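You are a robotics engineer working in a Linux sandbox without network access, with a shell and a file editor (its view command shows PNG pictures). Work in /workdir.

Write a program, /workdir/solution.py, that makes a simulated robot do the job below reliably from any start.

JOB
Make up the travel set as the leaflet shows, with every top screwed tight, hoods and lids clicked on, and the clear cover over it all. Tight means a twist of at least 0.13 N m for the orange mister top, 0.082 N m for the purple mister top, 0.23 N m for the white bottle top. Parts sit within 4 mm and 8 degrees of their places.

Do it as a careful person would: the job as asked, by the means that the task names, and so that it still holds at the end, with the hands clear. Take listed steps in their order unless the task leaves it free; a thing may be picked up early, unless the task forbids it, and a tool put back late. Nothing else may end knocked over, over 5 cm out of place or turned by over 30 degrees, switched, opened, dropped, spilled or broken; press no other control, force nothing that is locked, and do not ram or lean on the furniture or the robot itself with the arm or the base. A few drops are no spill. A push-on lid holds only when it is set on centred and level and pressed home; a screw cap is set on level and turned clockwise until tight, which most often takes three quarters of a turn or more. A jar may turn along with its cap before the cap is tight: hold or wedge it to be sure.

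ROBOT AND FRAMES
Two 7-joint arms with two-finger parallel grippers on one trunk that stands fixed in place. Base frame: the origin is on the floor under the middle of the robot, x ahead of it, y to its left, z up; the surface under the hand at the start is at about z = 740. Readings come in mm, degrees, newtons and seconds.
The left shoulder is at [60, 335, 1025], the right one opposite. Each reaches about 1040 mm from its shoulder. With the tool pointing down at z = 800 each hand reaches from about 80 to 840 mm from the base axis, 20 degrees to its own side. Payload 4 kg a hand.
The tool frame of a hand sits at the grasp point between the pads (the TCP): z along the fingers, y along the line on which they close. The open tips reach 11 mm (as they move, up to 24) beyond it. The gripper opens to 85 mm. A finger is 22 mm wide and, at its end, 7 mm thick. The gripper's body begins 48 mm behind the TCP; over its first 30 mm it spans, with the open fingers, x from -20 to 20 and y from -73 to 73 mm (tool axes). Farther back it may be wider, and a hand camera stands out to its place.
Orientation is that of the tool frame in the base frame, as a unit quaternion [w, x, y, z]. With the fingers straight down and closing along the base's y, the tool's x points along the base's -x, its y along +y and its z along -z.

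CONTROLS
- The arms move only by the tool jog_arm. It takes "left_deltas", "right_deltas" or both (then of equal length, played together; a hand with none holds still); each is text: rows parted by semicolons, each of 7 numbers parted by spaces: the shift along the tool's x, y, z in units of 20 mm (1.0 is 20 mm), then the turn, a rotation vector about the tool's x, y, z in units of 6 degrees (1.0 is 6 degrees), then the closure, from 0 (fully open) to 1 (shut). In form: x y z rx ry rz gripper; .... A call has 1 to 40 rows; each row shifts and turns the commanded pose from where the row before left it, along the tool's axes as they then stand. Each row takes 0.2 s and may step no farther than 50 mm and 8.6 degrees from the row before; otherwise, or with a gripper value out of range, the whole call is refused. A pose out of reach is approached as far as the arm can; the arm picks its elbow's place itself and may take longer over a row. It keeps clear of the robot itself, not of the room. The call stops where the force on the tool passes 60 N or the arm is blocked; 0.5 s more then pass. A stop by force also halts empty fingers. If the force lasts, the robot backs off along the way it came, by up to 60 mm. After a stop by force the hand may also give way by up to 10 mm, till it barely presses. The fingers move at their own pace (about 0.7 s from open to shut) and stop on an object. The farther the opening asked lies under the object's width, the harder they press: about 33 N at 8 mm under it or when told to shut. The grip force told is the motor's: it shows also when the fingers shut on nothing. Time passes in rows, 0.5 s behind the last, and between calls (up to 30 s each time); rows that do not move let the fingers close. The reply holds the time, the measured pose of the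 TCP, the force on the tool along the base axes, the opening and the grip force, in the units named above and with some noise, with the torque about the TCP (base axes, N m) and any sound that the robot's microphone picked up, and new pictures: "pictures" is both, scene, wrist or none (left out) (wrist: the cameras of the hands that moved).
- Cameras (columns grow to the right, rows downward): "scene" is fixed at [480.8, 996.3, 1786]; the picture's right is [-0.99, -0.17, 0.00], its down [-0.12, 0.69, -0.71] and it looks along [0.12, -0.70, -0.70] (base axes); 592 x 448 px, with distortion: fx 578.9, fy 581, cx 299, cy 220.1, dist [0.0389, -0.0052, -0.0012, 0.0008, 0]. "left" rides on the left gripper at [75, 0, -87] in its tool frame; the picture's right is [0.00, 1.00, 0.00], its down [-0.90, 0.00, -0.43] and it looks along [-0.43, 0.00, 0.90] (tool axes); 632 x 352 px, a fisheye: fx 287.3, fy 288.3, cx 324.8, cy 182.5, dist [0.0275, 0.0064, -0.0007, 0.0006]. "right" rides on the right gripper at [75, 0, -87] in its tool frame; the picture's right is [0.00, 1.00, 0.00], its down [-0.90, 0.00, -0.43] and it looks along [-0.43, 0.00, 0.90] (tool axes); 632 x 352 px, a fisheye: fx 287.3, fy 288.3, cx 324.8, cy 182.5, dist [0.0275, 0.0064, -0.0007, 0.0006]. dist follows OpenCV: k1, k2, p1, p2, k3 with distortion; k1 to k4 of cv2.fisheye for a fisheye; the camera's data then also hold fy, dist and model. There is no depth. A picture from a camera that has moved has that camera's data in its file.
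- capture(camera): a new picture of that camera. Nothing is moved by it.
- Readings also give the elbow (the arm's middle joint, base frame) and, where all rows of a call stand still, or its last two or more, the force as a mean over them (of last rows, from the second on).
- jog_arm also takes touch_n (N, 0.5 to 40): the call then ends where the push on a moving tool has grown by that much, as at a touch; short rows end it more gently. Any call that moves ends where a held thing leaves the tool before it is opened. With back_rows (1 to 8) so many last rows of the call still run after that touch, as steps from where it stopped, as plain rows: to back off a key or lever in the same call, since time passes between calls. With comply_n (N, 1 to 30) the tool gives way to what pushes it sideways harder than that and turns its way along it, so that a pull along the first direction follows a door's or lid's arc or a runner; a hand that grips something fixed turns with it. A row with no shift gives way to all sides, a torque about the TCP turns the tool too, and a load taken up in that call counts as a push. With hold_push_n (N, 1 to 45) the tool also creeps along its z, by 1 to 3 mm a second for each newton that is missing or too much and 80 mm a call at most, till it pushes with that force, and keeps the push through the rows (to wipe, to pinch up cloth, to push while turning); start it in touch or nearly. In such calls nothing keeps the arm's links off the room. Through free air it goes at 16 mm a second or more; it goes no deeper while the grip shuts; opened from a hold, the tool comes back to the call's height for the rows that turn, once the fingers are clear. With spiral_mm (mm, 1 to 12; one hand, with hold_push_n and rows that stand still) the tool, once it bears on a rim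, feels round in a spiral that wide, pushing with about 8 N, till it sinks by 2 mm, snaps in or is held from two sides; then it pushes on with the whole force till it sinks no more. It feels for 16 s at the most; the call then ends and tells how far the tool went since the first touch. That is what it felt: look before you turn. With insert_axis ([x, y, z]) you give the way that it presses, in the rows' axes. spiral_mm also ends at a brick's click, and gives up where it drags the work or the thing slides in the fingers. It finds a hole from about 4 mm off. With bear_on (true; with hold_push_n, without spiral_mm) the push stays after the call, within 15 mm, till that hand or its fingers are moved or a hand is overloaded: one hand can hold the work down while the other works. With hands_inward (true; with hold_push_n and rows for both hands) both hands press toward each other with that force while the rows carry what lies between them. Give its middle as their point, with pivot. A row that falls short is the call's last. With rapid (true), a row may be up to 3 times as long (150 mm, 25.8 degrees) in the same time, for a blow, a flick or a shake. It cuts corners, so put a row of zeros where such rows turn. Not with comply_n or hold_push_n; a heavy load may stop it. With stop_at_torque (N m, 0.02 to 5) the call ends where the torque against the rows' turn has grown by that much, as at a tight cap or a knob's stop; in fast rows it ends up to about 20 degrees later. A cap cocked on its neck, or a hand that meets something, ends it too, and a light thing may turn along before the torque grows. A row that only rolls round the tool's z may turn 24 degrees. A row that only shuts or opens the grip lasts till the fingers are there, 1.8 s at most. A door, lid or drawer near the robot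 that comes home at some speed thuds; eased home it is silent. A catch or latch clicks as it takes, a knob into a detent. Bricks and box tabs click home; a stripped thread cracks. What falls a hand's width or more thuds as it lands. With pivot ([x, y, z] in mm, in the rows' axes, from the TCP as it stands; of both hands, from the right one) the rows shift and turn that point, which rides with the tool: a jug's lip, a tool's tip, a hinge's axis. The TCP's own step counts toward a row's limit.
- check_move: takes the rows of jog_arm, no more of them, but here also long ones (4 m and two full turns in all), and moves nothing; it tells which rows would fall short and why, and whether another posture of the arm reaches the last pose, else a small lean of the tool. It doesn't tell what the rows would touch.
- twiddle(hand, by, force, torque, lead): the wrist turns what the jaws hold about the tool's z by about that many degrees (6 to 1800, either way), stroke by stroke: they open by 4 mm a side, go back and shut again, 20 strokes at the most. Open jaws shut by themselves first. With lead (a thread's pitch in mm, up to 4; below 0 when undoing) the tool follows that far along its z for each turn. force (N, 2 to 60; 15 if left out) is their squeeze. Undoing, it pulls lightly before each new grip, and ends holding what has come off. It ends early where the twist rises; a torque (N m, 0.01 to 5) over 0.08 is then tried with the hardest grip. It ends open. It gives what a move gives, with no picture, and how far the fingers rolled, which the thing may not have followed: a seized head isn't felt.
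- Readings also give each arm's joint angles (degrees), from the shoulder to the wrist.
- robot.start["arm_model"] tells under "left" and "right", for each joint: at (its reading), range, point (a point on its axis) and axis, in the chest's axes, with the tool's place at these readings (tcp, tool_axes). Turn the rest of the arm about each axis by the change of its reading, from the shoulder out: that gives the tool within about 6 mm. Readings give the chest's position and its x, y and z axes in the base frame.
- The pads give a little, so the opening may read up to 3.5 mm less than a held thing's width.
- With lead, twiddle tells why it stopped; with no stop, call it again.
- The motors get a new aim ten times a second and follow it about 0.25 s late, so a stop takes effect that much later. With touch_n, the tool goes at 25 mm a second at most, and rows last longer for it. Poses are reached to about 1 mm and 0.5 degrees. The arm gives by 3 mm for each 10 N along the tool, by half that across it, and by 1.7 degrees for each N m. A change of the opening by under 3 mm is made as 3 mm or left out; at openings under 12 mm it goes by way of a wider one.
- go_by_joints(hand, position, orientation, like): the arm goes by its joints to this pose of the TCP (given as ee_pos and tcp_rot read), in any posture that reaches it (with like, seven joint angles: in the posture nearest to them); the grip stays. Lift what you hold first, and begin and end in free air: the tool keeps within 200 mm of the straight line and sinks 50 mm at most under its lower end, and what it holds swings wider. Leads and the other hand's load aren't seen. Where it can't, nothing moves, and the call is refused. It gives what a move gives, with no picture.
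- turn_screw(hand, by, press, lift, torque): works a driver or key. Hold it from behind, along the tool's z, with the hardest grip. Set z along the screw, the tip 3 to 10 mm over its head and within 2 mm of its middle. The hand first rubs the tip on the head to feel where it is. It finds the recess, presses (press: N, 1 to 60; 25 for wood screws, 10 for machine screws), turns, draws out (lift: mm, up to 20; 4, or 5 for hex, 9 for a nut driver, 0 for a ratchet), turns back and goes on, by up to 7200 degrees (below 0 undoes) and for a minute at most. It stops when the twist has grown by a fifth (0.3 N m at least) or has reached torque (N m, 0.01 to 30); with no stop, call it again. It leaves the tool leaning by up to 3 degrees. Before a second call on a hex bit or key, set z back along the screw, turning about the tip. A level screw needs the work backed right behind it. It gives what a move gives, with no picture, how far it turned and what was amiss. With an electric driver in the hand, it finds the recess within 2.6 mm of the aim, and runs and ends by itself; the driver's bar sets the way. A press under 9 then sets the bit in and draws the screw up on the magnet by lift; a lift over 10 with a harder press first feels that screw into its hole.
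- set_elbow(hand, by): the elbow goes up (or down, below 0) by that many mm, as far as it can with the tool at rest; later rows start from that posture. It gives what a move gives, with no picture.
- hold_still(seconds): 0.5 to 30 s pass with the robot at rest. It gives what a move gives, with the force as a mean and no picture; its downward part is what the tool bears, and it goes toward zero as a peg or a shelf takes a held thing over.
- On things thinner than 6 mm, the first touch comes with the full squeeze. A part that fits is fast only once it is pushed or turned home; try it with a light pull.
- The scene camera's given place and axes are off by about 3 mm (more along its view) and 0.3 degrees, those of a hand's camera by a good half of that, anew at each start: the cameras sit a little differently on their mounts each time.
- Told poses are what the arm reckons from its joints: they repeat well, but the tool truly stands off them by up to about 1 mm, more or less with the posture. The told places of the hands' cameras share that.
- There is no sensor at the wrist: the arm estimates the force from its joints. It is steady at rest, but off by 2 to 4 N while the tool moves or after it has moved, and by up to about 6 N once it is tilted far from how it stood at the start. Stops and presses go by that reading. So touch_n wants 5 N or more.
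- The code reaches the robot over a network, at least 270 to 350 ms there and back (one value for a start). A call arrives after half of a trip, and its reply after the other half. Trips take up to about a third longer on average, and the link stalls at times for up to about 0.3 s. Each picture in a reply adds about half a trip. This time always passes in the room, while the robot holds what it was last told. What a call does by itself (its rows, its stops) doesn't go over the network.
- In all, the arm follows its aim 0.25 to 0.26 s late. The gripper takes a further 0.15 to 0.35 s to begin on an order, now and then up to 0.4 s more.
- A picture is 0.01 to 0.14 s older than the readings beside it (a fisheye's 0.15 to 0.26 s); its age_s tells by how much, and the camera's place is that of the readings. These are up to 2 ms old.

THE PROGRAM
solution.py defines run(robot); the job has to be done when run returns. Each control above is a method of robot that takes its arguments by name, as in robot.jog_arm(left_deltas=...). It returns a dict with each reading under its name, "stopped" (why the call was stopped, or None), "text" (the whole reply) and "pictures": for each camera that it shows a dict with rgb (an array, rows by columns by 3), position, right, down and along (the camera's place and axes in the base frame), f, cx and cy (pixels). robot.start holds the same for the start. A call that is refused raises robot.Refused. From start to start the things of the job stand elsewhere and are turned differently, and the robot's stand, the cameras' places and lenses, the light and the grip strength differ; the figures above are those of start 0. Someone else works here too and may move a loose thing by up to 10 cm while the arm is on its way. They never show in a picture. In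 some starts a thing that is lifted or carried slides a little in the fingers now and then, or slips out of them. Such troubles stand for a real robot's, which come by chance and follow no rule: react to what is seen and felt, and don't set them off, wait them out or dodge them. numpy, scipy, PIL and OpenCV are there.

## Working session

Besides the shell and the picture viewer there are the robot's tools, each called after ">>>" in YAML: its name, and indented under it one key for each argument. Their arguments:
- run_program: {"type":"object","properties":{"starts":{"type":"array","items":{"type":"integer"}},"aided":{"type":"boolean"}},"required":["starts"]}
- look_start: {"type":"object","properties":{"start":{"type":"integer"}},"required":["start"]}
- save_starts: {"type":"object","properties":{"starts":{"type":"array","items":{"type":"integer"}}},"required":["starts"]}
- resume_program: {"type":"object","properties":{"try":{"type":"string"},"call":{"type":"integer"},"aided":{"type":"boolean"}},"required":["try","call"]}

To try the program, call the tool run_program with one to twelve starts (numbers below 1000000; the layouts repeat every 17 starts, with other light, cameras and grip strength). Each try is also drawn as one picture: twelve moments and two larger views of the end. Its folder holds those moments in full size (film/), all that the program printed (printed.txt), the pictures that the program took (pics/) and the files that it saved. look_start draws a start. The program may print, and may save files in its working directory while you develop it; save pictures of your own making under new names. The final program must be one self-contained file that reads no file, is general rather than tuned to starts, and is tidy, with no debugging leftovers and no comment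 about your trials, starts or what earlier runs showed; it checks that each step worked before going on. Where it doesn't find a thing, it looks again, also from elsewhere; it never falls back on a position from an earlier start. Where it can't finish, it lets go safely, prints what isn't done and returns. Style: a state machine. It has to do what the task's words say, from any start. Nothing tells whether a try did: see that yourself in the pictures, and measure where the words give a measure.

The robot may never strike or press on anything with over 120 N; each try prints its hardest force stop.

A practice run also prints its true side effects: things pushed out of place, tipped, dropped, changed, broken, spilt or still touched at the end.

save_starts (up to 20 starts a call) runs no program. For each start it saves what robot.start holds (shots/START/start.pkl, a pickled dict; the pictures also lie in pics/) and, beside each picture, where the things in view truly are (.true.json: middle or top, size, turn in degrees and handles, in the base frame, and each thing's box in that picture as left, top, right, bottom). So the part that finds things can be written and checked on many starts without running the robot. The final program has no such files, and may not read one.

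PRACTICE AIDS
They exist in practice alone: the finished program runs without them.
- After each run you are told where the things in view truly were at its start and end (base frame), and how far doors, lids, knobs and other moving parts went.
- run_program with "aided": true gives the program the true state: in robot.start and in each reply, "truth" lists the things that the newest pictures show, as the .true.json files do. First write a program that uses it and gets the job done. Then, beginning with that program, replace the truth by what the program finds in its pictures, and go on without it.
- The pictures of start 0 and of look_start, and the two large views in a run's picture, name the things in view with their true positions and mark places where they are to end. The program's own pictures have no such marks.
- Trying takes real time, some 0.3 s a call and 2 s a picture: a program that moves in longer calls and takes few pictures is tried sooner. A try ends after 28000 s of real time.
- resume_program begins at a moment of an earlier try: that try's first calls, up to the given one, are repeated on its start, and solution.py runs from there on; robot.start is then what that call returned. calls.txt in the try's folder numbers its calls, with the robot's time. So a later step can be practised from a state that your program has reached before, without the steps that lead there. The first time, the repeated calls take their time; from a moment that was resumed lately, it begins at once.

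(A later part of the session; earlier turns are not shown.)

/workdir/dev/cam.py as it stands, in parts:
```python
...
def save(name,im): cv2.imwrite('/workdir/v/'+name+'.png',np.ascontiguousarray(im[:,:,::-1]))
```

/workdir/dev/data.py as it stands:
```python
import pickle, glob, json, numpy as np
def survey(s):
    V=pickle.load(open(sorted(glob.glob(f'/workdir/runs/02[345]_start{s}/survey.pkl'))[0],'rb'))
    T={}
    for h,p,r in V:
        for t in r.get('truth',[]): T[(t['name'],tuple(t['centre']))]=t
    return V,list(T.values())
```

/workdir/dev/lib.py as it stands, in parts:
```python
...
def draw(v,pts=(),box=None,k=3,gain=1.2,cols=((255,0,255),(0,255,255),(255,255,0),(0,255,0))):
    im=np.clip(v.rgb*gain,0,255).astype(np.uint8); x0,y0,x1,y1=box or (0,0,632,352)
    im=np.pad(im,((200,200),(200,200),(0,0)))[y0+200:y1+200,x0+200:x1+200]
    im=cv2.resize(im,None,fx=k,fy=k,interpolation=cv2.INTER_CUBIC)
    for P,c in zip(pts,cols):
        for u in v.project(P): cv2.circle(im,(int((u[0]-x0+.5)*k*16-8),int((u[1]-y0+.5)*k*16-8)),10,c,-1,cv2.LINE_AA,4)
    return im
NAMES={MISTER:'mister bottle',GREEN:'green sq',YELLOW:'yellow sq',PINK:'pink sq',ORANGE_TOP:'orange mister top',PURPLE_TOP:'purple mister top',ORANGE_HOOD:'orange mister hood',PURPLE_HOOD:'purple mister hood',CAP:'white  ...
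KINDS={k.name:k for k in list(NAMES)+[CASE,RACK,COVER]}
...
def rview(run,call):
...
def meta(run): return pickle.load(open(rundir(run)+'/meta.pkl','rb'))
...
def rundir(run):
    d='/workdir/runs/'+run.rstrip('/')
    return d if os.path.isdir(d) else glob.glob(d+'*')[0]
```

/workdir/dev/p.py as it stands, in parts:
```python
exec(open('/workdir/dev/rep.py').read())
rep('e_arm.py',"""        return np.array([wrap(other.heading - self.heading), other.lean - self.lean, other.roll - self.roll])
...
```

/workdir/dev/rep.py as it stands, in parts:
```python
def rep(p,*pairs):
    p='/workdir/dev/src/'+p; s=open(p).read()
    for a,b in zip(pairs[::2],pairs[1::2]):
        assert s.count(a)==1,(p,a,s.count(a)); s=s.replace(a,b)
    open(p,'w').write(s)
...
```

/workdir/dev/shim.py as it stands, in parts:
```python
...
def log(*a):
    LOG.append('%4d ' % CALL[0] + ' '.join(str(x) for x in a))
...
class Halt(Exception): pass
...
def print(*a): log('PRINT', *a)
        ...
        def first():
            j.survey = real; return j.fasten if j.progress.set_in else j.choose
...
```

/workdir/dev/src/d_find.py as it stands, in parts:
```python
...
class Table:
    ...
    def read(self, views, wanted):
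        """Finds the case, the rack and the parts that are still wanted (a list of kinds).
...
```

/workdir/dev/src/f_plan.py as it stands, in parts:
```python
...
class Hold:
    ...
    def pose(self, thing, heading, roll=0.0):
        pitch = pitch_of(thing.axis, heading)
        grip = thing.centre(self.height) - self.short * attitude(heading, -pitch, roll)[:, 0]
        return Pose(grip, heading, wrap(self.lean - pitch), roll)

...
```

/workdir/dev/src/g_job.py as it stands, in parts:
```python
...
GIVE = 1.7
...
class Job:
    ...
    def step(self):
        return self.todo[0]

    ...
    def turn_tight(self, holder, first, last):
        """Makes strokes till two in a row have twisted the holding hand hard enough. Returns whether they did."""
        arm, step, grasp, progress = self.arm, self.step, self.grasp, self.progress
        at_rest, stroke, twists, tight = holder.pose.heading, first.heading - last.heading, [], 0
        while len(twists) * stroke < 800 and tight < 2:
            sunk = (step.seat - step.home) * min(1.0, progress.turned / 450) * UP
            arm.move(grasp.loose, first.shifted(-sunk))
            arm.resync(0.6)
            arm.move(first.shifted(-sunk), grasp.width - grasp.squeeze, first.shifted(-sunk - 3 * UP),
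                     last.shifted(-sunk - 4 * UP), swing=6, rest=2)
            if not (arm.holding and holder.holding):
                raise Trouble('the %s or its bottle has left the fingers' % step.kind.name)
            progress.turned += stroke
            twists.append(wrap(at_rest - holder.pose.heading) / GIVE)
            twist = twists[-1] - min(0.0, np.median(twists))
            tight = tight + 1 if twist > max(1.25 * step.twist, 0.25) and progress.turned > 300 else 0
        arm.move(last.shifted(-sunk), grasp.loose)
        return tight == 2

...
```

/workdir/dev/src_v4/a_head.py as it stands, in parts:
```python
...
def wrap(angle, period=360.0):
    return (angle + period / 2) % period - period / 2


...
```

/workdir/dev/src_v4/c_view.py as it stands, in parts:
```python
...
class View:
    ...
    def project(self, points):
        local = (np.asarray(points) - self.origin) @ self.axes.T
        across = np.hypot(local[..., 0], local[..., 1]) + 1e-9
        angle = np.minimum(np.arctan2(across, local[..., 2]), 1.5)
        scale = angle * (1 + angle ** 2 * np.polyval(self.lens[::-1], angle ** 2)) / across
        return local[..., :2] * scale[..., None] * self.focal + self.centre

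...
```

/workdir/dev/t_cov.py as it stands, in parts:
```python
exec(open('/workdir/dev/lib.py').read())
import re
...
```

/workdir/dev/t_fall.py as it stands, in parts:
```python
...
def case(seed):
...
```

View /workdir/runs/049_start51/film.png

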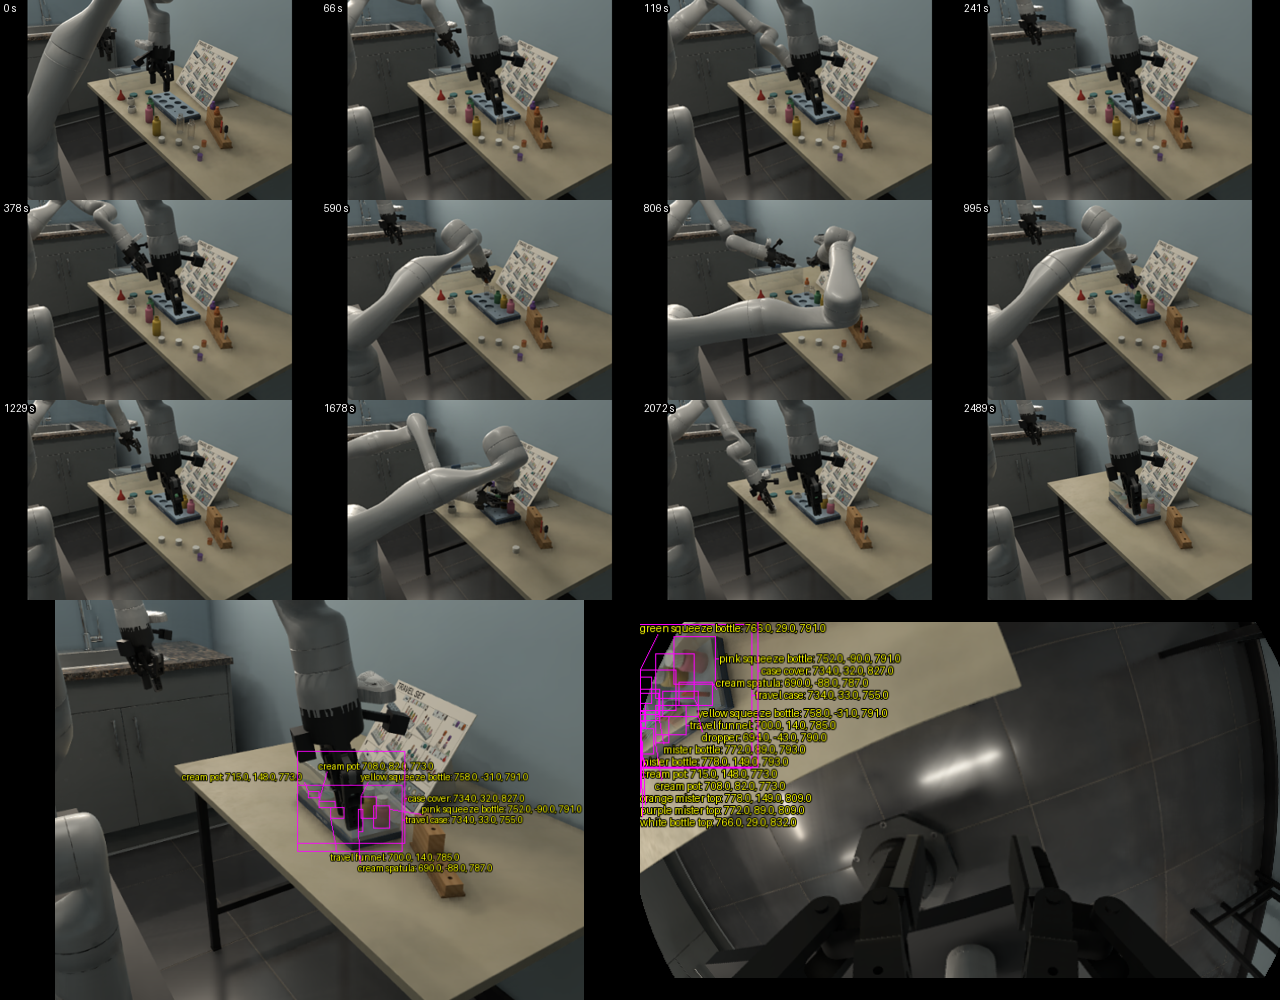

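```bash
cd /workdir; ls -la --time-style=full-iso runs/049_start5{0,1}/ runs/049_start61 | cut -c24-; ls -la --time-style=full-iso runs/049_start51/pics | sed -n '4,5p;$p' | cut -c24-; cat dev/lib.py | head -60; for s in 50 51 52 53 54 55 56 57 58 59 60 61; do echo "## $s"; grep -h twists runs/049_start$s/log.txt | sed 's/  */ /g; s/twists//; s/ mister top//; s/ bottle top//' | cut -c1-150; done | head -80
```

```text
ent    4096 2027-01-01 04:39:34.994520087 +0000 .
ent    4096 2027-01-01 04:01:02.738435576 +0000 ..
ent   16019 1970-01-01 00:00:00.000000000 +0000 calls.txt
ent    4096 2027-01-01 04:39:34.782520079 +0000 film
ent 1267172 1970-01-01 00:00:00.000000000 +0000 film.png
ent  103960 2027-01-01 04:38:52.626122792 +0000 log.txt
ent  134604 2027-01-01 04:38:52.630518539 +0000 meta.pkl
ent   12288 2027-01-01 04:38:48.646083569 +0000 pics
ent      18 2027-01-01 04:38:52.630518539 +0000 printed.txt
ent  113776 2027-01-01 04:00:59.862262119 +0000 solution.py



ent    4096 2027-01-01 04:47:32.478537539 +0000 .
ent    4096 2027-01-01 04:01:02.738435576 +0000 ..
ent   21529 1970-01-01 00:00:00.000000000 +0000 calls.txt
ent    4096 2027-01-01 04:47:32.354537534 +0000 film
ent 1226075 1970-01-01 00:00:00.000000000 +0000 film.png
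ent  141550 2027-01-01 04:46:40.607535548 +0000 log.txt
ent  178200 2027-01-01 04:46:40.610535643 +0000 meta.pkl
ent   12288 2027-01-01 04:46:36.313491714 +0000 pics
ent     422 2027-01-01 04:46:40.614535643 +0000 printed.txt
ent  113776 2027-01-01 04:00:39.590650377 +0000 solution.py



ent    4096 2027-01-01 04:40:21.794521798 +0000 .
ent    4096 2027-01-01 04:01:02.738435576 +0000 ..
ent   16667 1970-01-01 00:00:00.000000000 +0000 calls.txt
ent    4096 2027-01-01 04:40:21.210521776 +0000 film
ent 1204353 1970-01-01 00:00:00.000000000 +0000 film.png
ent  109288 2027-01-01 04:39:38.688550136 +0000 log.txt
ent  143511 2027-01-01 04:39:38.690520222 +0000 meta.pkl
ent   12288 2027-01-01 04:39:35.176573036 +0000 pics
ent     131 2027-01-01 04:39:38.690520222 +0000 printed.txt
ent  113776 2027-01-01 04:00:21.032858934 +0000 solution.py
t    267 1970-01-01 00:00:00.000000000 +0000 000_left.json
t 337245 1970-01-01 00:00:00.000000000 +0000 000_left.png
t 325131 1970-01-01 00:00:00.000000000 +0000 996_left.png
import sys, glob, pickle, json
sys.path.insert(0,'/workdir/dev')
exec(''.join(open(f).read() for f in sorted(glob.glob('/workdir/dev/src/[a-y]_*.py'))))
np.set_printoptions(suppress=True, precision=2, linewidth=200)
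from cam import tile, save
from data import survey
def qmat(q): return Rotation.from_quat([q[1], q[2], q[3], q[0]]).as_matrix()
def mkview(h,p,r,offset=(0,0,0),white=None): return View(p,np.array(r[h+'_ee_pos'],float),qmat(r[h+'_tcp_rot']),r[h+'_opening'],np.array(offset,float),white)
def oldview(path,offset=(0,0,0)):
    p,r=pickle.load(open(path,'rb'))
    h=min(HANDS,key=lambda h:np.linalg.norm(p['position']-r[h+'_ee_pos']))
    return mkview(h,p,r,offset),r
def sviews(s,cal=True):
    V,T=survey(s); out=[]
    for h in ('right','left'):
        vs=[mkview(*v) for v in V if v[0]==h]; o=camera_offset(vs) if cal else np.zeros(3); w=np.median([v.table for v in vs],0)
        out+=[mkview(*v,o,w) for v in V if v[0]==h]
    return out,T
def draw(v,pts=(),box=None,k=3,gain=1.2,cols=((255,0,255),(0,255,255),(255,255,0),(0,255,0))):
    im=np.clip(v.rgb*gain,0,255).astype(np.uint8); x0,y0,x1,y1=box or (0,0,632,352)
    im=np.pad(im,((200,200),(200,200),(0,0)))[y0+200:y1+200,x0+200:x1+200]
    im=cv2.resize(im,None,fx=k,fy=k,interpolation=cv2.INTER_CUBIC)
    for P,c in zip(pts,cols):
        for u in v.project(P): cv2.circle(im,(int((u[0]-x0+.5)*k*16-8),int((u[1]-y0+.5)*k*16-8)),10,c,-1,cv2.LINE_AA,4)
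    return im
NAMES={MISTER:'mister bottle',GREEN:'green sq',YELLOW:'yellow sq',PINK:'pink sq',ORANGE_TOP:'orange mister top',PURPLE_TOP:'purple mister top',ORANGE_HOOD:'orange mister hood',PURPLE_HOOD:'purple mister hood',CAP:'white bottle top',POT:'cream pot',LID:'lid',FUNNEL:'funnel',DROPPER:'dropper',SPATULA:'spatula'}
KINDS={k.name:k for k in list(NAMES)+[CASE,RACK,COVER]}
def world(s): return [Thing(KINDS[n],np.array(xy,float),f,y) for n,xy,f,y in pickle.load(open('/workdir/dev/worlds.pkl','rb'))[s]]
_META={}
def rview(run,call):
    d=rundir(run)
    if d not in _META: _META[d]=pickle.load(open(d+'/meta.pkl','rb'))
    side,p,tcp,tool,op,off,white=_META[d][call]
    if d+'p' not in _META:
        fs=sorted((f for f in glob.glob(d+'/pics/*.png') if 'scene' not in f),key=lambda f:int(f.split('/')[-1].split('_')[0])); calls=sorted(k for k in _META[d] if isinstance(k,int)); M={}; i=0
        pos=[json.load(open(f[:-3]+'json'))['position'] if os.path.exists(f[:-3]+'json') else (0,0,0) for f in fs]
        for c in calls:
            for j in range(i,len(fs)):
                if np.linalg.norm(np.subtract(pos[j],_META[d][c][1]['position']))<0.15: M[c]=fs[j]; i=j+1; break
        _META[d+'p']=M
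    p=dict(p,rgb=cv2.imread(_META[d+'p'][call])[...,::-1].copy()); v=View(p,tcp,tool,op,off,white); v.call=call; return v
import os
def meta(run): return pickle.load(open(rundir(run)+'/meta.pkl','rb'))
def gray(m): return np.repeat((np.clip(m,0,1)*255).astype(np.uint8)[...,None],3,2)
def rundir(run):
    d='/workdir/runs/'+run.rstrip('/')
    return d if os.path.isdir(d) else glob.glob(d+'*')[0]
## 50
 188  orange stroke 40 [-0.09 0.11 0.12 0.21 0.16 0.15 0.12 0.12 0.15 0.11 0.34 0.51]
 266  purple stroke 30 [-0.05 -0.1 -0.06 -0.04 0. -0.04 -0.04 -0.05 -0.05 -0.05 -0.05 0. 0. 0. 0.09 0.45 0.53]
 388  white stroke 28 [ 0.02 0.02 -0.02 0.02 -0.02 -0.02 -0.02 -0.02 0.07 0.02 -0.04 -0.04 0.02 0.06 -0.04 0.3 0.58]
 462  white stroke 30 [-0.04 -0.08 -0.08 -0.09 -0.04 -0. -0.04 0.07 0.03 0.03 -0.02 0.07 -0.02 0.03 0.18 0.6 0.5 ]
 527  white stroke 35 [ 0. -0.01 0.03 0.05 0.09 0.02 0.05 0.01 0.06 0.05 0.06 0.01 0.46 0.62]
## 51
 439  orange stroke 38 [ 0. 0.03 0.03 0. 0. -0.02 0.02 -0.07 -0.04 0.02 0.07 0.16 0.81 0.85]
 510  purple stroke 32 [-0.06 -0.01 -0.1 -0.01 -0.03 -0.06 -0.02 -0.01 -0. 0.03 -0.01 -0.01 -0. 0.43 0.61]
 657  white stroke 38 [ 0. 0.04 0.09 0. 0.04 0.03 0.02 0.08 -0.02 0.08 0.03 0.22 1.09 0.88]
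 723  white stroke 40 [-0.04 0. 0. -0.05 0. -0.1 -0.01 -0.01 -0.15 -0.21 0.09 0.69 0.7 ]
 817  white stroke 42 [-0.09 -0.09 -0.04 -0.04 -0.04 -0.1 -0.14 -0.06 -0.01 0. 0.64 1.05]
## 52
 169  orange stroke 42 [-0.04 -0.1 -0.05 0.01 0.02 0.02 -0.08 -0.05 -0.07 -0.1 0.15 0.47 0.51]
 241  purple stroke 38 [ 0. -0.06 0.04 0. -0. -0.05 0. -0.05 -0.04 0.05 0.05 0.1 0.43 0.49]
 373  white stroke 40 [-0.04 -0.13 -0.14 -0.09 -0.08 -0.09 -0.06 -0.15 -0.11 -0.09 -0.06 0.62 0.62]
 435  white stroke 42 [-0.04 0. -0.04 -0.01 -0.06 0.04 0.09 0.04 0.03 0.03 0.74 0.65]
 495  white stroke 45 [-0.05 -0.09 -0.05 0. -0.09 -0.03 -0.09 -0.13 0. 0.08 0.45 0.61]
## 53
 164  orange stroke 42 [-0.06 -0.02 0.03 0. -0.02 0.02 -0.06 -0.01 -0.01 0.03 0.82 0.53]
 233  purple stroke 32 [ 0.02 0.01 0.04 -0.05 -0.05 0.01 0.03 -0.01 -0.01 -0.01 0.01 -0.01 0.04 0.75 0.58]
 395  white stroke 25 [-0.04 -0. -0.04 -0.04 -0.04 -0.04 -0.09 -0. -0.04 -0. -0.04 -0.09 -0.04 -0.04 -0. -0.04 -0.04 0.11 0.78 0.72]
 478  white stroke 22 [-0.06 -0.06 0.03 0. -0.01 -0.06 -0.06 -0.04 -0.1 0.03 -0.05 -0.04 -0.06 0. -0.01 -0.1 -0.04 -0.04 -0.01 0.34 0.64]
 548  white stroke 35 [-0.05 -0.05 0.02 -0.07 -0.02 0.02 0.02 0.02 -0.04 -0.02 -0.07 0.02 0.58 0.52]
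## 54
 175  orange stroke 38 [ 0.05 0.09 0.05 0.03 0.11 0.09 -0. 0.05 0.04 0.03 0.09 0.18 0.55 0.48]
 254  purple stroke 25 [0.02 0.06 0.05 0.08 0.1 0.11 0.09 0. 0.05 0.09 0.05 0. 0.05 0.04 0.06 0.04 0.04 0.15 0.39 0.49]
 384  white stroke 30 [ 0.01 -0.04 -0.06 -0.06 -0.06 -0. 0. -0.05 -0. -0.06 -0.06 -0.09 -0. -0.06 0.2 0.6 0.56]
 453  white stroke 30 [ 0. 0.04 0.04 -0. 0.09 0.09 0.06 0.06 -0. 0.04 0.05 -0.04 0.09 0.04 0.43 0.6 ]
 519  white stroke 32 [ 0. -0.14 -0.24 -0.18 -0.25 -0.2 -0.18 -0.15 -0.18 -0.18 -0.15 -0.13 -0.18 0.55 0.36]
## 55
 183  orange stroke 40 [0.12 0.12 0.07 0.12 0.11 0.01 0.01 0.02 0.07 0.05 0.16 0.61 0.58]
 281  purple stroke 35 [-0.01 0.09 0. 0.03 -0.03 0.06 0.02 0. 0.02 0.02 0.01 -0.03 0.24 0.39 0.36]
 397  white stroke 40 [ 0. 0.04 -0.05 0. 0. -0.01 0.02 0. 0.04 -0.05 0.1 0.55 0.69]
 460  white stroke 42 [-0. -0.03 -0.04 -0.04 -0. -0.1 -0. -0.04 0.06 0.09 0.64 0.64]
 523  white stroke 45 [0.05 0.05 0.06 0.03 0.04 0.01 0.02 0.01 0.01 0.2 0.56 0.62]
## 56
 164  orange stroke 40 [ 0.09 0. 0. 0. 0. 0.1 0.04 0. 0.05 -0.07 0.09 0.51 0.59]
 230  purple stroke 35 [-0.05 -0. -0.04 -0.03 0.02 0.06 0.06 -0.03 -0.04 0.02 0.06 -0.06 0.15 0.47 0.51]
 358  white stroke 38 [-0.02 0. 0.04 0.04 0.04 -0.05 0.04 -0.02 0.03 0.04 -0.01 0.24 0.58 0.59]
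 458  white stroke 40 [-0.04 -0.14 -0.09 -0.08 -0.13 -0.08 -0.08 -0.17 -0.02 -0.17 0.17 0.47 0.36]
 519  white stroke 42 [ 0. 0. 0.1 0.04 0.04 -0.01 0.1 -0.05 0.04 -0.05 0.48 0.72]
## 57
 177  orange stroke 48 [0.07 0.12 0.07 0.06 0.08 0.08 0.12 0.06 0.12 0.12 0.57 0.65]
 245  purple stroke 40 [ 0.05 -0.02 -0.06 -0.06 -0.01 -0.04 0.05 0. 0.05 -0.01 0.09 0.48 0.25]
 393  white stroke 32 [-0.04 -0.05 -0.04 -0.04 -0.04 -0.08 -0.04 -0.1 -0. -0. 0. -0.09 -0.05 0.43 0.64]
 467  white stroke 30 [ 0. 0.06 0.04 0.04 0.04 0. 0. 0. 0.01 0. -0. 0.01 0. 0. 0.47 0.55]
 535  white stroke 32 [ 0. 0.04 -0.02 0.08 -0.02 -0.01 0.07 -0.03 -0.03 -0.03 0.02 0.02 0.03 0.21 0.72 0.55]
## 58
 188  orange stroke 38 [-0.05 0. 0. -0.05 -0.03 -0.02 0. -0.07 -0.05 -0.05 -0.05 0.14 0.49 0.4 ]
 313  purple stroke 35 [ 0.01 -0.04 -0.1 -0.1 -0.04 -0.01 -0.01 -0.1 -0.16 -0.1 -0.1 -0.06 0.09 0.47 0.43]
 435  white stroke 38 [ 0.09 -0.02 -0.04 -0.14 -0.14 -0.19 -0.2 -0.2 -0.14 -0.25 -0.15 -0.03 0.32 0.32]
 497  white stroke 42 [-0.09 -0.05 -0.05 -0.11 -0.05 -0.09 -0.09 -0.04 -0.05 0.04 0.48 0.53]
 582  white stroke 42 [-0.05 -0.06 -0.05 -0.06 -0.06 -0.05 -0.15 -0.1 -0.12 -0.05 0.58 0.57]
## 59
 208  orange stroke 48 [-0.02 0.1 -0.05 0.05 0.05 0.06 0.1 0. 0.08 0.6 0.55]
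 268  purple stroke 42 [ 0.04 -0.05 -0.09 -0.03 -0.05 0. -0.13 -0.04 -0.04 -0.09 0.54 0.54]
 379  white stroke 45 [-0.05 -0.1 -0.05 -0.06 -0.1 -0.19 -0.05 -0.1 -0.11 0.19 0.54 0.7 ]
 444  white stroke 48 [ 0.06 0.04 0.04 0. -0. 0.08 0.18 -0.02 0.08 0.68 0.73]
 506  white stroke 48 [-0.19 -0.04 -0.09 -0.15 -0.06 -0.06 -0.06 -0.09 -0.06 0.6 0.58]
## 60
 260  orange stroke 50 [ 0.05 -0. 0.01 -0.05 -0.01 -0.05 -0.05 -0.1 0.17 0.34 0.39]
 326  purple stroke 42 [-0.04 0. -0.04 -0.04 -0.04 -0.04 0.02 -0.08 -0.04 -0.08 0.49 0.41]
 432  white stroke 45 [-0.04 0.26 0.22 0.2 0.21 0.21 0.13 0.32 0.16 0.41 0.9 ]
 495  white stroke 48 [-0.04 -0. -0.06 -0.02 -0.04 -0.06 -0.1 -0.04 0.05 0.71 0.56]
 560  white stroke 48 [ 0.01 -0.04 -0.02 -0. 0. 0. -0. -0.04 0.05 0.64 0.64]
## 61
 172  orange stroke 52 [-0.02 -0.05 0.05 -0.05 -0.06 -0.02 0.03 0.04 0.5 0.44]
 246  purple stroke 42 [0. 0.12 0.15 0.04 0.05 0.14 0.04 0.05 0.15 0.09 0.49 0.73]
 378  white stroke 22 [ 0. -0. -0. -0.04 -0.04 -0.02 -0.04 -0.08 -0.04 -0.08 -0.04 -0.08 -0.04 -0.08 -0.02 -0.02 -0.04 -0.04 0.02 0.13 0.54 0.54]
 456  white stroke 32 [-0.21 -0.11 -0.17 -0.15 -0.12 -0.18 -0.15 -0.12 -0.12 -0.22 -0.12 -0.07 -0.17 0.18 0.38]
 523  white stroke 38 [ 0.04 -0. -0.05 -0. 0.01 0.06 0.05 0.07 0.05 0.01 0.02 0.15 0.45 0.4 ]
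```

```bash
cd /workdir; cat > dev/t_end.py <<'E'
import sys, glob, json, os, cv2, numpy as np
run = sys.argv[1]; starts = sys.argv[2:]
exec(open('/workdir/dev/lib.py').read())
ims = []
for s in starts:
    r = '%s_start%s' % (run, s); L = open(rundir(r) + '/log.txt').read().split('\n')
    c0 = [int(l.split()[0]) for l in L if '== approach cover' in l][0]
    M = meta(r); c = min(k for k in M if isinstance(k, int) and k > c0)
    v = rview(r, c); case = M['states'][max(M['states'])]['case']
    u = v.project(np.array([[*case[1], 800.0]]))[0].astype(int)
    im = draw(v, box=(u[0] - 160, u[1] - 85, u[0] + 160, u[1] + 75), k=1.6, gain=1.5).copy()
    cv2.putText(im, s, (4, 20), 0, 0.7, (255, 255, 0), 2); ims.append(im)
save('a', np.vstack([np.hstack(ims[i:i + 3]) for i in range(0, len(ims), 3)]))
E
python dev/t_end.py 049 50 51 52 53 54 55 56 57 58 59 60 61
cat > dev/t_tw.py <<'E'
import glob, re, numpy as np
rows = []
for f in sorted(glob.glob('/workdir/runs/04[3-9]*/log.txt')):
    for l in open(f):
        m = re.search(r'twists (\w+).* stroke (\d+) \[(.*)\]', l)
        if m and m[3].strip(): rows.append((f.split('/')[3], m[1], int(m[2]), np.array(m[3].split(), float)))
print(len(rows))
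out = []
for run, k, st, t in rows:
    n = 300 // st
    if len(t) <= n + 1: print('short', run, k, st, t); continue
    base = np.median(t[:n]); out.append((base, run, k, st * len(t), t[-2:] - base, np.minimum(t[n:-3], t[n + 1:-2]).max(initial=-1)))
out.sort(key=lambda r: -r[0])
for r in out[:8] + out[-4:]: print('%.2f' % r[0], *r[1:4], r[4].round(2), 'near false %.2f' % r[5])
print('turned', np.percentile([r[3] for r in out], [0, 5, 50, 95, 100]))
print('net of the larger of the last two', np.percentile([r[4].max() for r in out], [0, 1, 5, 50, 100]).round(2))
print('net of the last', np.percentile([r[4][1] for r in out], [0, 1, 5, 50, 100]).round(2))
E
python dev/t_tw.py
```

```text
168
0.21 049_start60 white 495 [0.2  0.69] near false 0.16
0.12 049_start50 orange 480 [0.22 0.39] near false 0.12
0.11 045_start45 white 512 [0.52 0.48] near false 0.11
0.11 049_start55 orange 520 [0.5  0.47] near false 0.05
0.11 045_start42 white 528 [0.62 0.5 ] near false 0.10
0.10 043_start29 white 490 [0.65 0.92] near false 0.13
0.10 045_start49 orange 532 [0.66 0.55] near false 0.10
0.09 045_start40 orange 528 [0.44 0.44] near false 0.12
-0.15 049_start61 white 480 [0.33 0.53] near false -0.12
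-0.18 049_start54 white 480 [0.73 0.54] near false -0.15
-0.18 045_start45 white 490 [0.46 0.76] near false -0.11
-0.19 043_start33 white 490 [0.45 0.87] near false -0.10
turned [462. 480. 510. 540. 576.]
net of the larger of the last two [0.34 0.36 0.4  0.6  1.14]
net of the last [0.22 0.28 0.35 0.58 1.14]Traceback (most recent call last):
  File "/workdir/dev/t_end.py", line 6, in <module>
    r = '%s_start%s' % (run, s); L = open(rundir(r) + '/log.txt').read().split('\n')
                                          ~~~~~~^^^
  File "<string>", line 47, in rundir
IndexError: list index out of range
```

View /workdir/v/a.png

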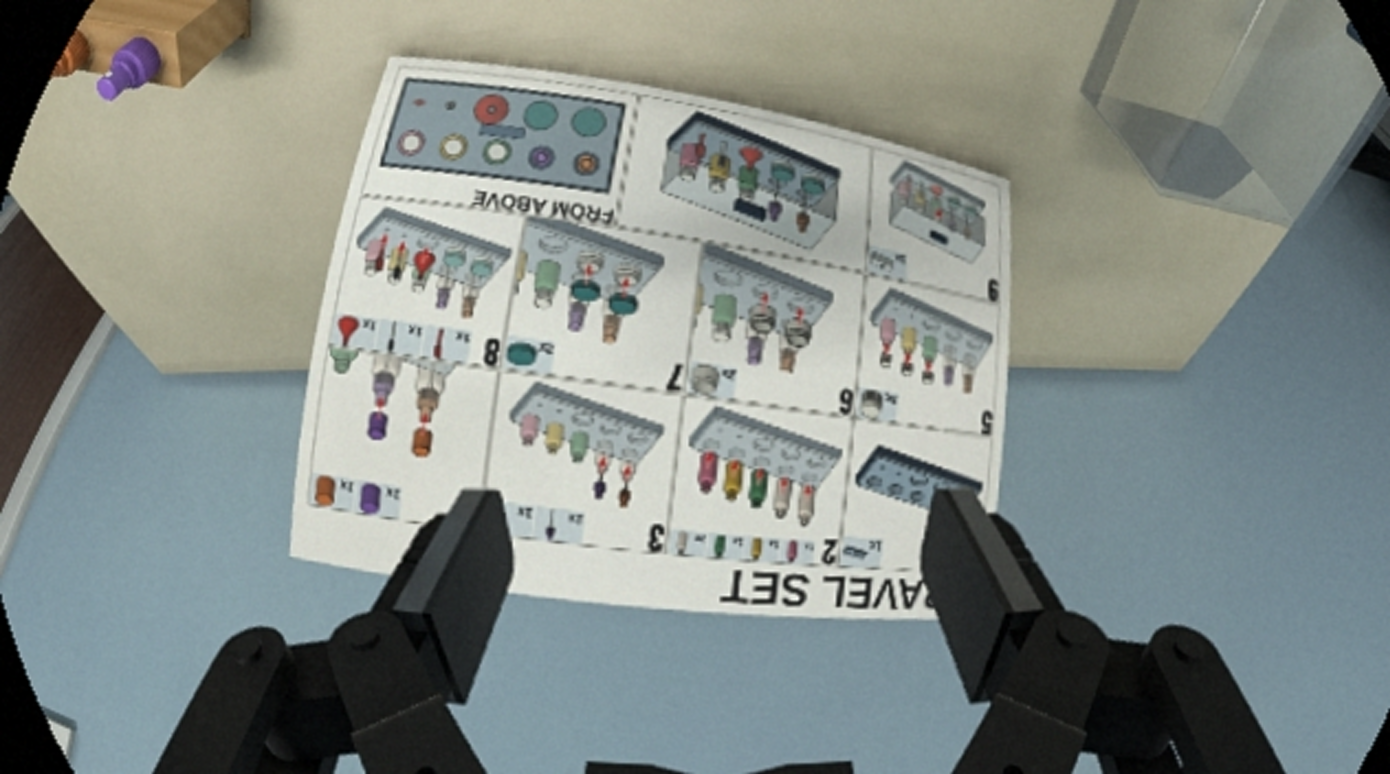

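```bash
cd /workdir; sed -i 's/^run = sys.argv\[1\]/RUN = sys.argv[1]/; s/% (run, s)/% (RUN, s)/' dev/t_end.py; python dev/t_end.py 049 50 51 52 53 54 55 56 57 58 59 60 61 && echo ok
```

```text
ok
```

View /workdir/v/a.png

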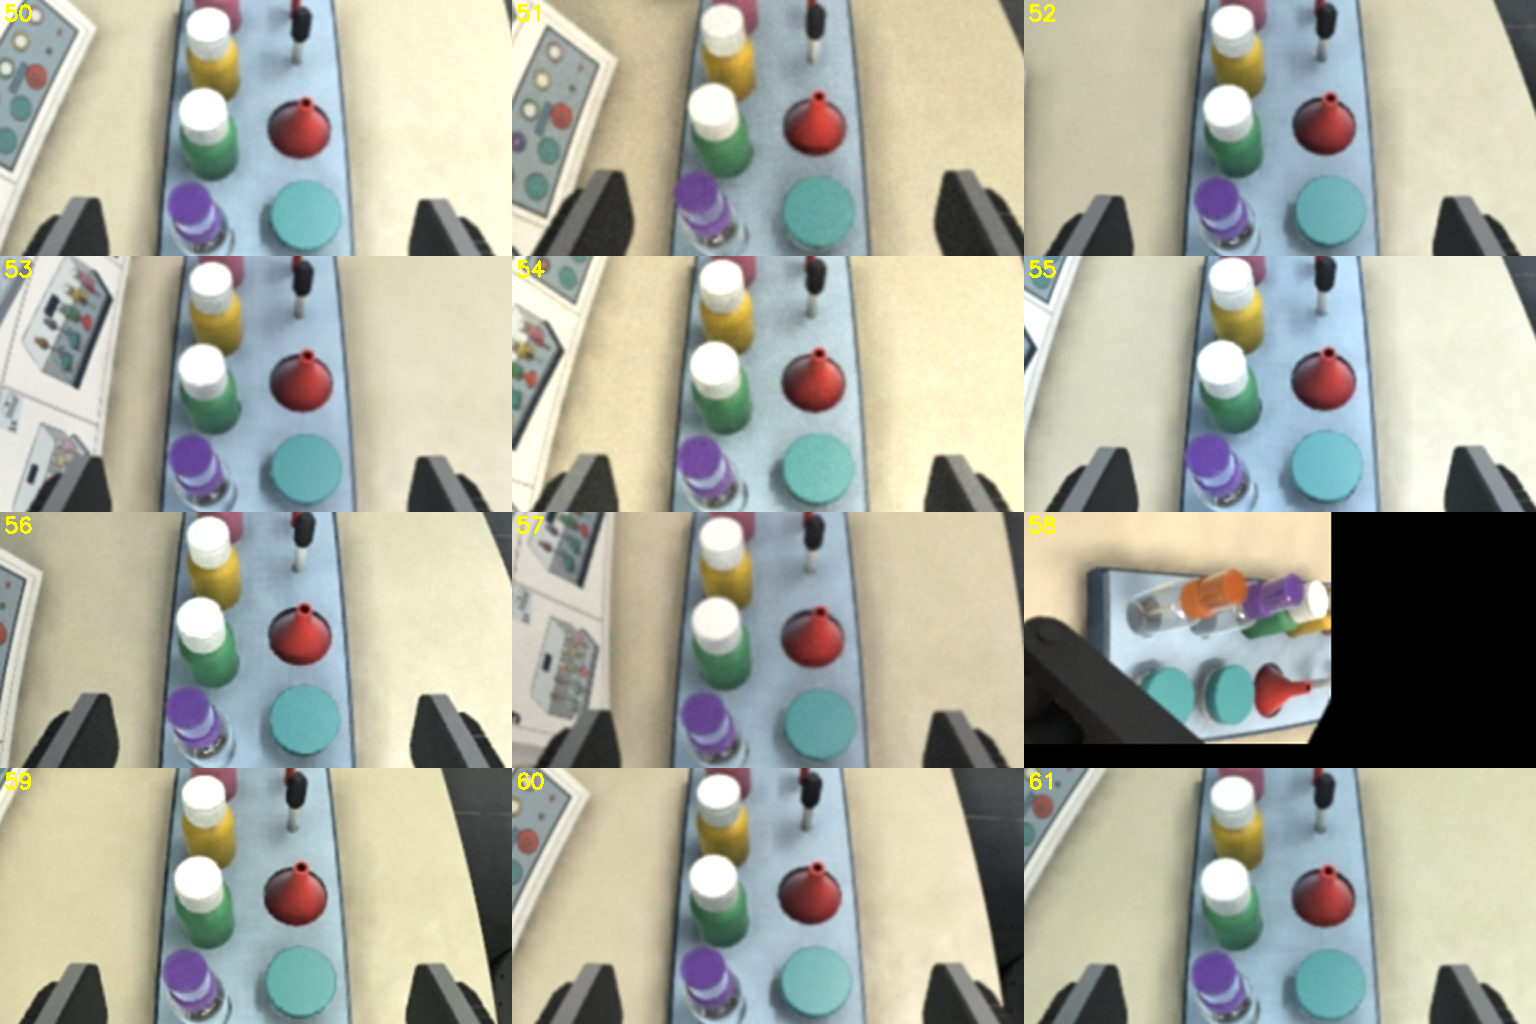

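```bash
cd /workdir; cat > dev/t_end2.py <<'E'
"""t_end2.py RUN start[:back] ... : the picture of the case before the cover goes on."""
import sys, glob, cv2, numpy as np
ims = []
for a in sys.argv[2:]:
    s, back = (a.split(':') + ['5'])[:2]
    fs = sorted((f for f in glob.glob('/workdir/runs/%s_start%s/pics/*.png' % (sys.argv[1], s)) if 'scene' not in f), key=lambda f: int(f.split('/')[-1].split('_')[0]))
    im = cv2.imread(fs[-int(back)])[20:340, 245:405]
    im = cv2.resize(np.ascontiguousarray(np.rot90(im, -1)), None, fx=1.6, fy=1.6, interpolation=cv2.INTER_CUBIC)
    im = np.clip(im * min(2.0, 215 / np.percentile(im, 95)), 0, 255).astype(np.uint8)
    cv2.putText(im, s, (4, 20), 0, 0.7, (0, 0, 255), 2); ims.append(im)
ims += [ims[0] * 0] * (-len(ims) % 3)
cv2.imwrite('/workdir/v/a.png', np.vstack([np.hstack(ims[i:i + 3]) for i in range(0, len(ims), 3)]))
E
python dev/t_end2.py 049 50 51 52 53 54 55 56 57 58 59 60 61 && echo ok
```

```text
ok
```

View /workdir/v/a.png

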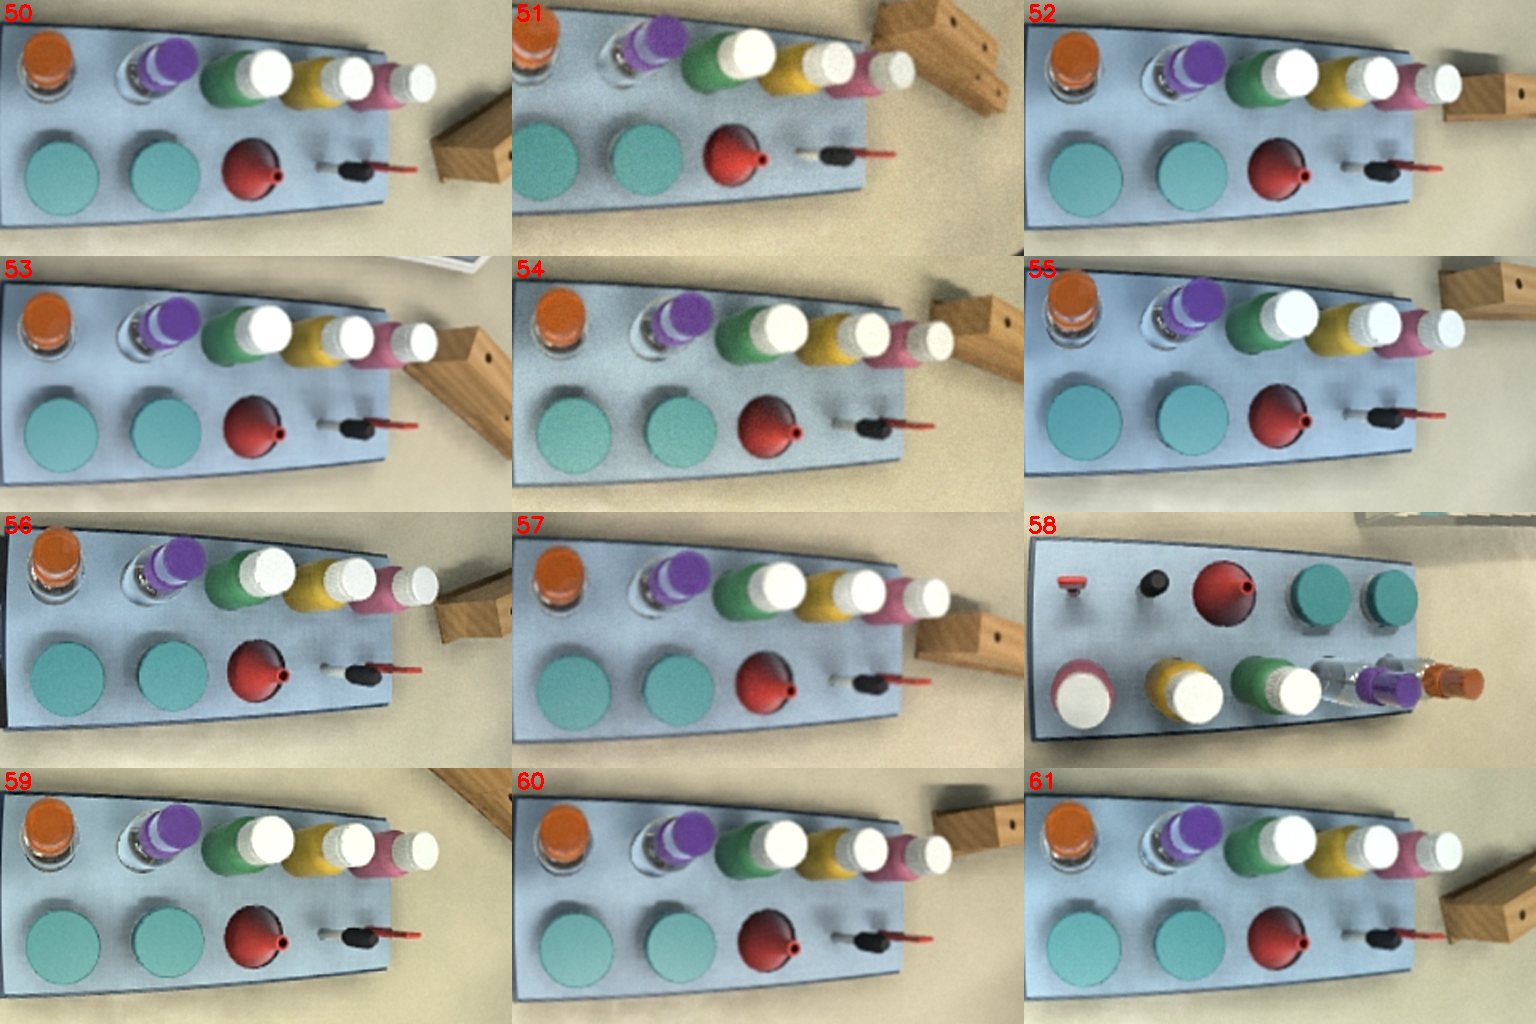

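```bash
cd /workdir; cp -r dev/src dev/src_v5; cat > /tmp/e.py <<'E'
exec(open('/workdir/dev/rep.py').read())
rep('g_job.py',
"""        at_rest, stroke, twists, tight = holder.pose.heading, first.heading - last.heading, [], 0
        while len(twists) * stroke < 800 and tight < 2:
""", """        at_rest, limit, idle, tight = holder.pose.heading, progress.turned + 800, [], 0
        while progress.turned < limit and tight < 2:
""",
"""            progress.turned += stroke
            twists.append(wrap(at_rest - holder.pose.heading) / GIVE)
            twist = twists[-1] - min(0.0, np.median(twists))
            tight = tight + 1 if twist > max(1.25 * step.twist, 0.25) and progress.turned > 300 else 0
""", """            progress.turned += first.heading - last.heading
            twist = wrap(at_rest - holder.pose.heading) / GIVE
            if progress.turned < 300:
                # The top is still loose, so this is the zero of the reading.
                idle.append(twist)
            else:
                tight = tight + 1 if twist - np.median(idle or [0.0]) > max(1.25 * step.twist, 0.25) else 0
""")
E
cat dev/rep.py; python /tmp/e.py; grep -n "def turn_tight" -A24 dev/src/g_job.py | tail -14; cd runs; ls -d 048*; grep -n "class Search" -A75 ../dev/src/d_find.py; grep -n "def right_way_round" -A22 ../dev/src/d_find.py
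```

```text
def rep(p,*pairs):
    p='/workdir/dev/src/'+p; s=open(p).read()
    for a,b in zip(pairs[::2],pairs[1::2]):
        assert s.count(a)==1,(p,a,s.count(a)); s=s.replace(a,b)
    open(p,'w').write(s)
def between(p,a,b,new):
    p='/workdir/dev/src/'+p; s=open(p).read(); i=s.index(a); j=s.index(b,i) if b else len(s)
    open(p,'w').write(s[:i]+new+s[j:])
426-                raise Trouble('the %s or its bottle has left the fingers' % step.kind.name)
427-            progress.turned += first.heading - last.heading
428-            twist = wrap(at_rest - holder.pose.heading) / GIVE
429-            if progress.turned < 300:
430-                # The top is still loose, so this is the zero of the reading.
431-                idle.append(twist)
432-            else:
433-                tight = tight + 1 if twist - np.median(idle or [0.0]) > max(1.25 * step.twist, 0.25) else 0
434-        arm.move(last.shifted(-sunk), grasp.loose)
435-        return tight == 2
436-
437-    # Making sure.
438-
439-    def check(self):
048_start0
048_start10
048_start14
048_start3
048_start5
048_start8
196:class Search:
197-    """The search for a round part that may stand, lie or lean in any way, among things whose places are known."""
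198-
199-    def __init__(self, views, kind, things):
200-        self.kind, self.things, self.tops = kind, things, {thing: thing.highest for thing in things}
201-        alike = [thing for thing in things if thing.kind.colour == kind.colour or kind is MISTER and thing.kind is not CASE]
202-        self.views = [view.without(alike).without_leaflet() for view in views]
203-        self.maps = [self._maps(view) for view in self.views]
204-        self.random = np.random.default_rng(0)
205-        self.centre = (kind.height - kind.tail) / 2
206-        eyes = [self.centre * UP + 200 * np.array([0, math.sin(a), math.cos(a)]) for a in np.radians(np.arange(0, 181, 5))]
207-        self.points, self.tangents, self.shown = map(np.array, zip(*(outline(kind, eye, 4.5) for eye in eyes)))
208-        heights = np.quantile(kind.tinted, np.linspace(0, 1, 7))
209-        self.body = np.vstack([circle(0.7 * (3 if kind is SPATULA else kind.radius_at(h)), h, 4)[0] @ turn(13 * i)
210-                               for i, h in enumerate(heights)])
211-        halo = [(kind.radius_at(h) + 4, h) for h in heights] + [(5, heights[0] - 9), (5, heights[0] - 16)]
212-        self.halo = np.array([(side * r, 0, h) for r, h in halo for side in (-1, 1)])
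213-
214-    def _maps(self, view):
215-        """For each pixel the grain, the likeness to the part's colour, and whether it can be seen.
216-
217-        Clear plastic has no colour of its own, but lays a grey veil over what is behind it.
218-        """
219-        colours = ('veil', 'veiled table', 'veiled plate') if self.kind is MISTER else (self.kind.colour,)
220-        likeness = np.max([view.likeness(colour) for colour in colours], 0)
221-        return (np.dstack([view.grain(), likeness, view.free]) * view.free[..., None]).astype(np.float32)
222-
223-    def scores(self, middles, axes, blur):
224-        """How well each of many placements agrees with the edges and the colours in the views (0 to 1)."""
225-        edges = colours = weights = 0.0
226-        for view, maps in zip(self.views, self.maps):
227-            maps = cv2.GaussianBlur(maps, (0, 0), blur)
228-            eye = view.origin - middles
229-            index = np.rint(np.degrees(np.arccos((unit(eye) * axes).sum(1))) / 5).astype(int)
230-            across = unit(np.cross(axes, eye))
231-            frames, feet = np.stack([-across, np.cross(across, axes), axes], 1), (middles - self.centre * axes)[:, None]
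232-            points, shown = feet + self.points[index] @ frames, self.shown[index]
233-            pixels = view.project(points)
234-            u, v = np.moveaxis(unit(view.project(points + 0.2 * self.tangents[index] @ frames) - pixels), -1, 0)
235-            seen = view.sample(maps, pixels)
236-            inside, beside = (view.sample(maps, view.project(feet + spots @ frames)).mean(1) for spots in (self.body, self.halo))
237-            agreement = np.clip(2.5 * blur * ((v * v - u * u) * seen[..., 0] - 2 * u * v * seen[..., 1]), -0.3, 1)
238-            weight = (eye[:, 2] ** 2 / (eye ** 2).sum(1)) ** 2
239-            edges = edges + weight * (agreement * shown).sum(1) / (0.5 * shown.sum(1) + 0.5 * self.shown.sum(1).mean())
240-            colours = colours + weight * (inside[:, 2] * (1 + beside[:, 3]) / 2 - beside[:, 2])
241-            weights = weights + weight * inside[:, 3]
242-        return np.maximum(edges, 0) * np.maximum(colours, 0) / (weights + 0.3) ** 2
243-
244-    def seeds(self, chart, count=120):
245-        """The places where the part's colour is seen from all sides, other than inside known things."""
246-        levels, scores = np.arange(TABLE + 5, 880, 8.0), []
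247-        likeness = [cv2.GaussianBlur(maps[..., 2:], (0, 0), 3) for maps in self.maps]
248-        for z in levels:
249-            total = sum(chart.weight(view, z)[..., None] * view.sample(image, chart.pixels(view, z))
250-                        for view, image in zip(self.views, likeness))
251-            scores.append(total[..., 0] / (total[..., 1] + 0.3) * (chart.x > TABLE_EDGE))
252-        places = np.stack(np.broadcast_arrays(chart.x, chart.y, levels[:, None, None]), -1).reshape(-1, 3)
253-        places, found = places[np.argsort(-np.ravel(scores))[:40 * count]], []
254-        for thing in self.things:
255-            places = places[thing.distance(places) > (-22 if thing.kind is CASE else 0)]
256-        while len(places) and len(found) < count:
257-            found.append(places[0])
258-            places = places[np.linalg.norm(places - places[0], axis=1) > 0.5 * self.kind.radius + 3]
259-        return np.reshape(found, (-1, 3))
260-
261-    def grounded(self, middles, axes):
262-        """The placements, raised where they would reach into the table and lowered where they would float."""
263-        radii, heights = np.array(self.kind.profile).T
264-        lowest = middles[:, 2] + ((heights - self.centre) * axes[:, 2:] - radii * np.hypot(axes[:, :1], axes[:, 1:2])).min(1)
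265-        ground = middles * (1, 1, 0) + TABLE * UP
266-        support = np.max([np.where(thing.distance(ground) < 8, top, TABLE) for thing, top in self.tops.items()], 0)
267-        return middles + (np.clip(lowest, TABLE - 1, support + 2) - lowest)[:, None] * UP
268-
269-    @staticmethod
270-    def fittest(middles, axes, scores, count):
271-        """The best placements that differ from each other."""
180:def right_way_round(views, hood):
181-    """A hood's wall is see-through. Its closed end has the full colour from above, and looks pale from the side."""
182-    tint = np.array(COLOURS[hood.kind.colour][0])
183-
184-    def depth_of_colour(part):
185-        disc = part.top + np.vstack([circle(radius, -0.5, 12)[0] for radius in (3, 7)]) @ part.frame.T
186-        seen = [(view, view.project(disc)) for view in views]
187-        colours = [(view.sample(view.log, at) - view.table)[view.sample(view.free, at) > 0.99] for view, at in seen]
188-        return (chroma(np.vstack(colours)) @ tint).mean() / (tint @ tint)
189-
190-    standing, inverted = sorted((hood, hood.flipped), key=lambda part: part.tilt)
191-    if standing.tilt < 45:
192-        return standing if depth_of_colour(standing) > 0.73 else inverted
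193-    return min(standing, inverted, key=depth_of_colour)
194-
195-
196-class Search:
197-    """The search for a round part that may stand, lie or lean in any way, among things whose places are known."""
198-
199-    def __init__(self, views, kind, things):
200-        self.kind, self.things, self.tops = kind, things, {thing: thing.highest for thing in things}
201-        alike = [thing for thing in things if thing.kind.colour == kind.colour or kind is MISTER and thing.kind is not CASE]
202-        self.views = [view.without(alike).without_leaflet() for view in views]
```

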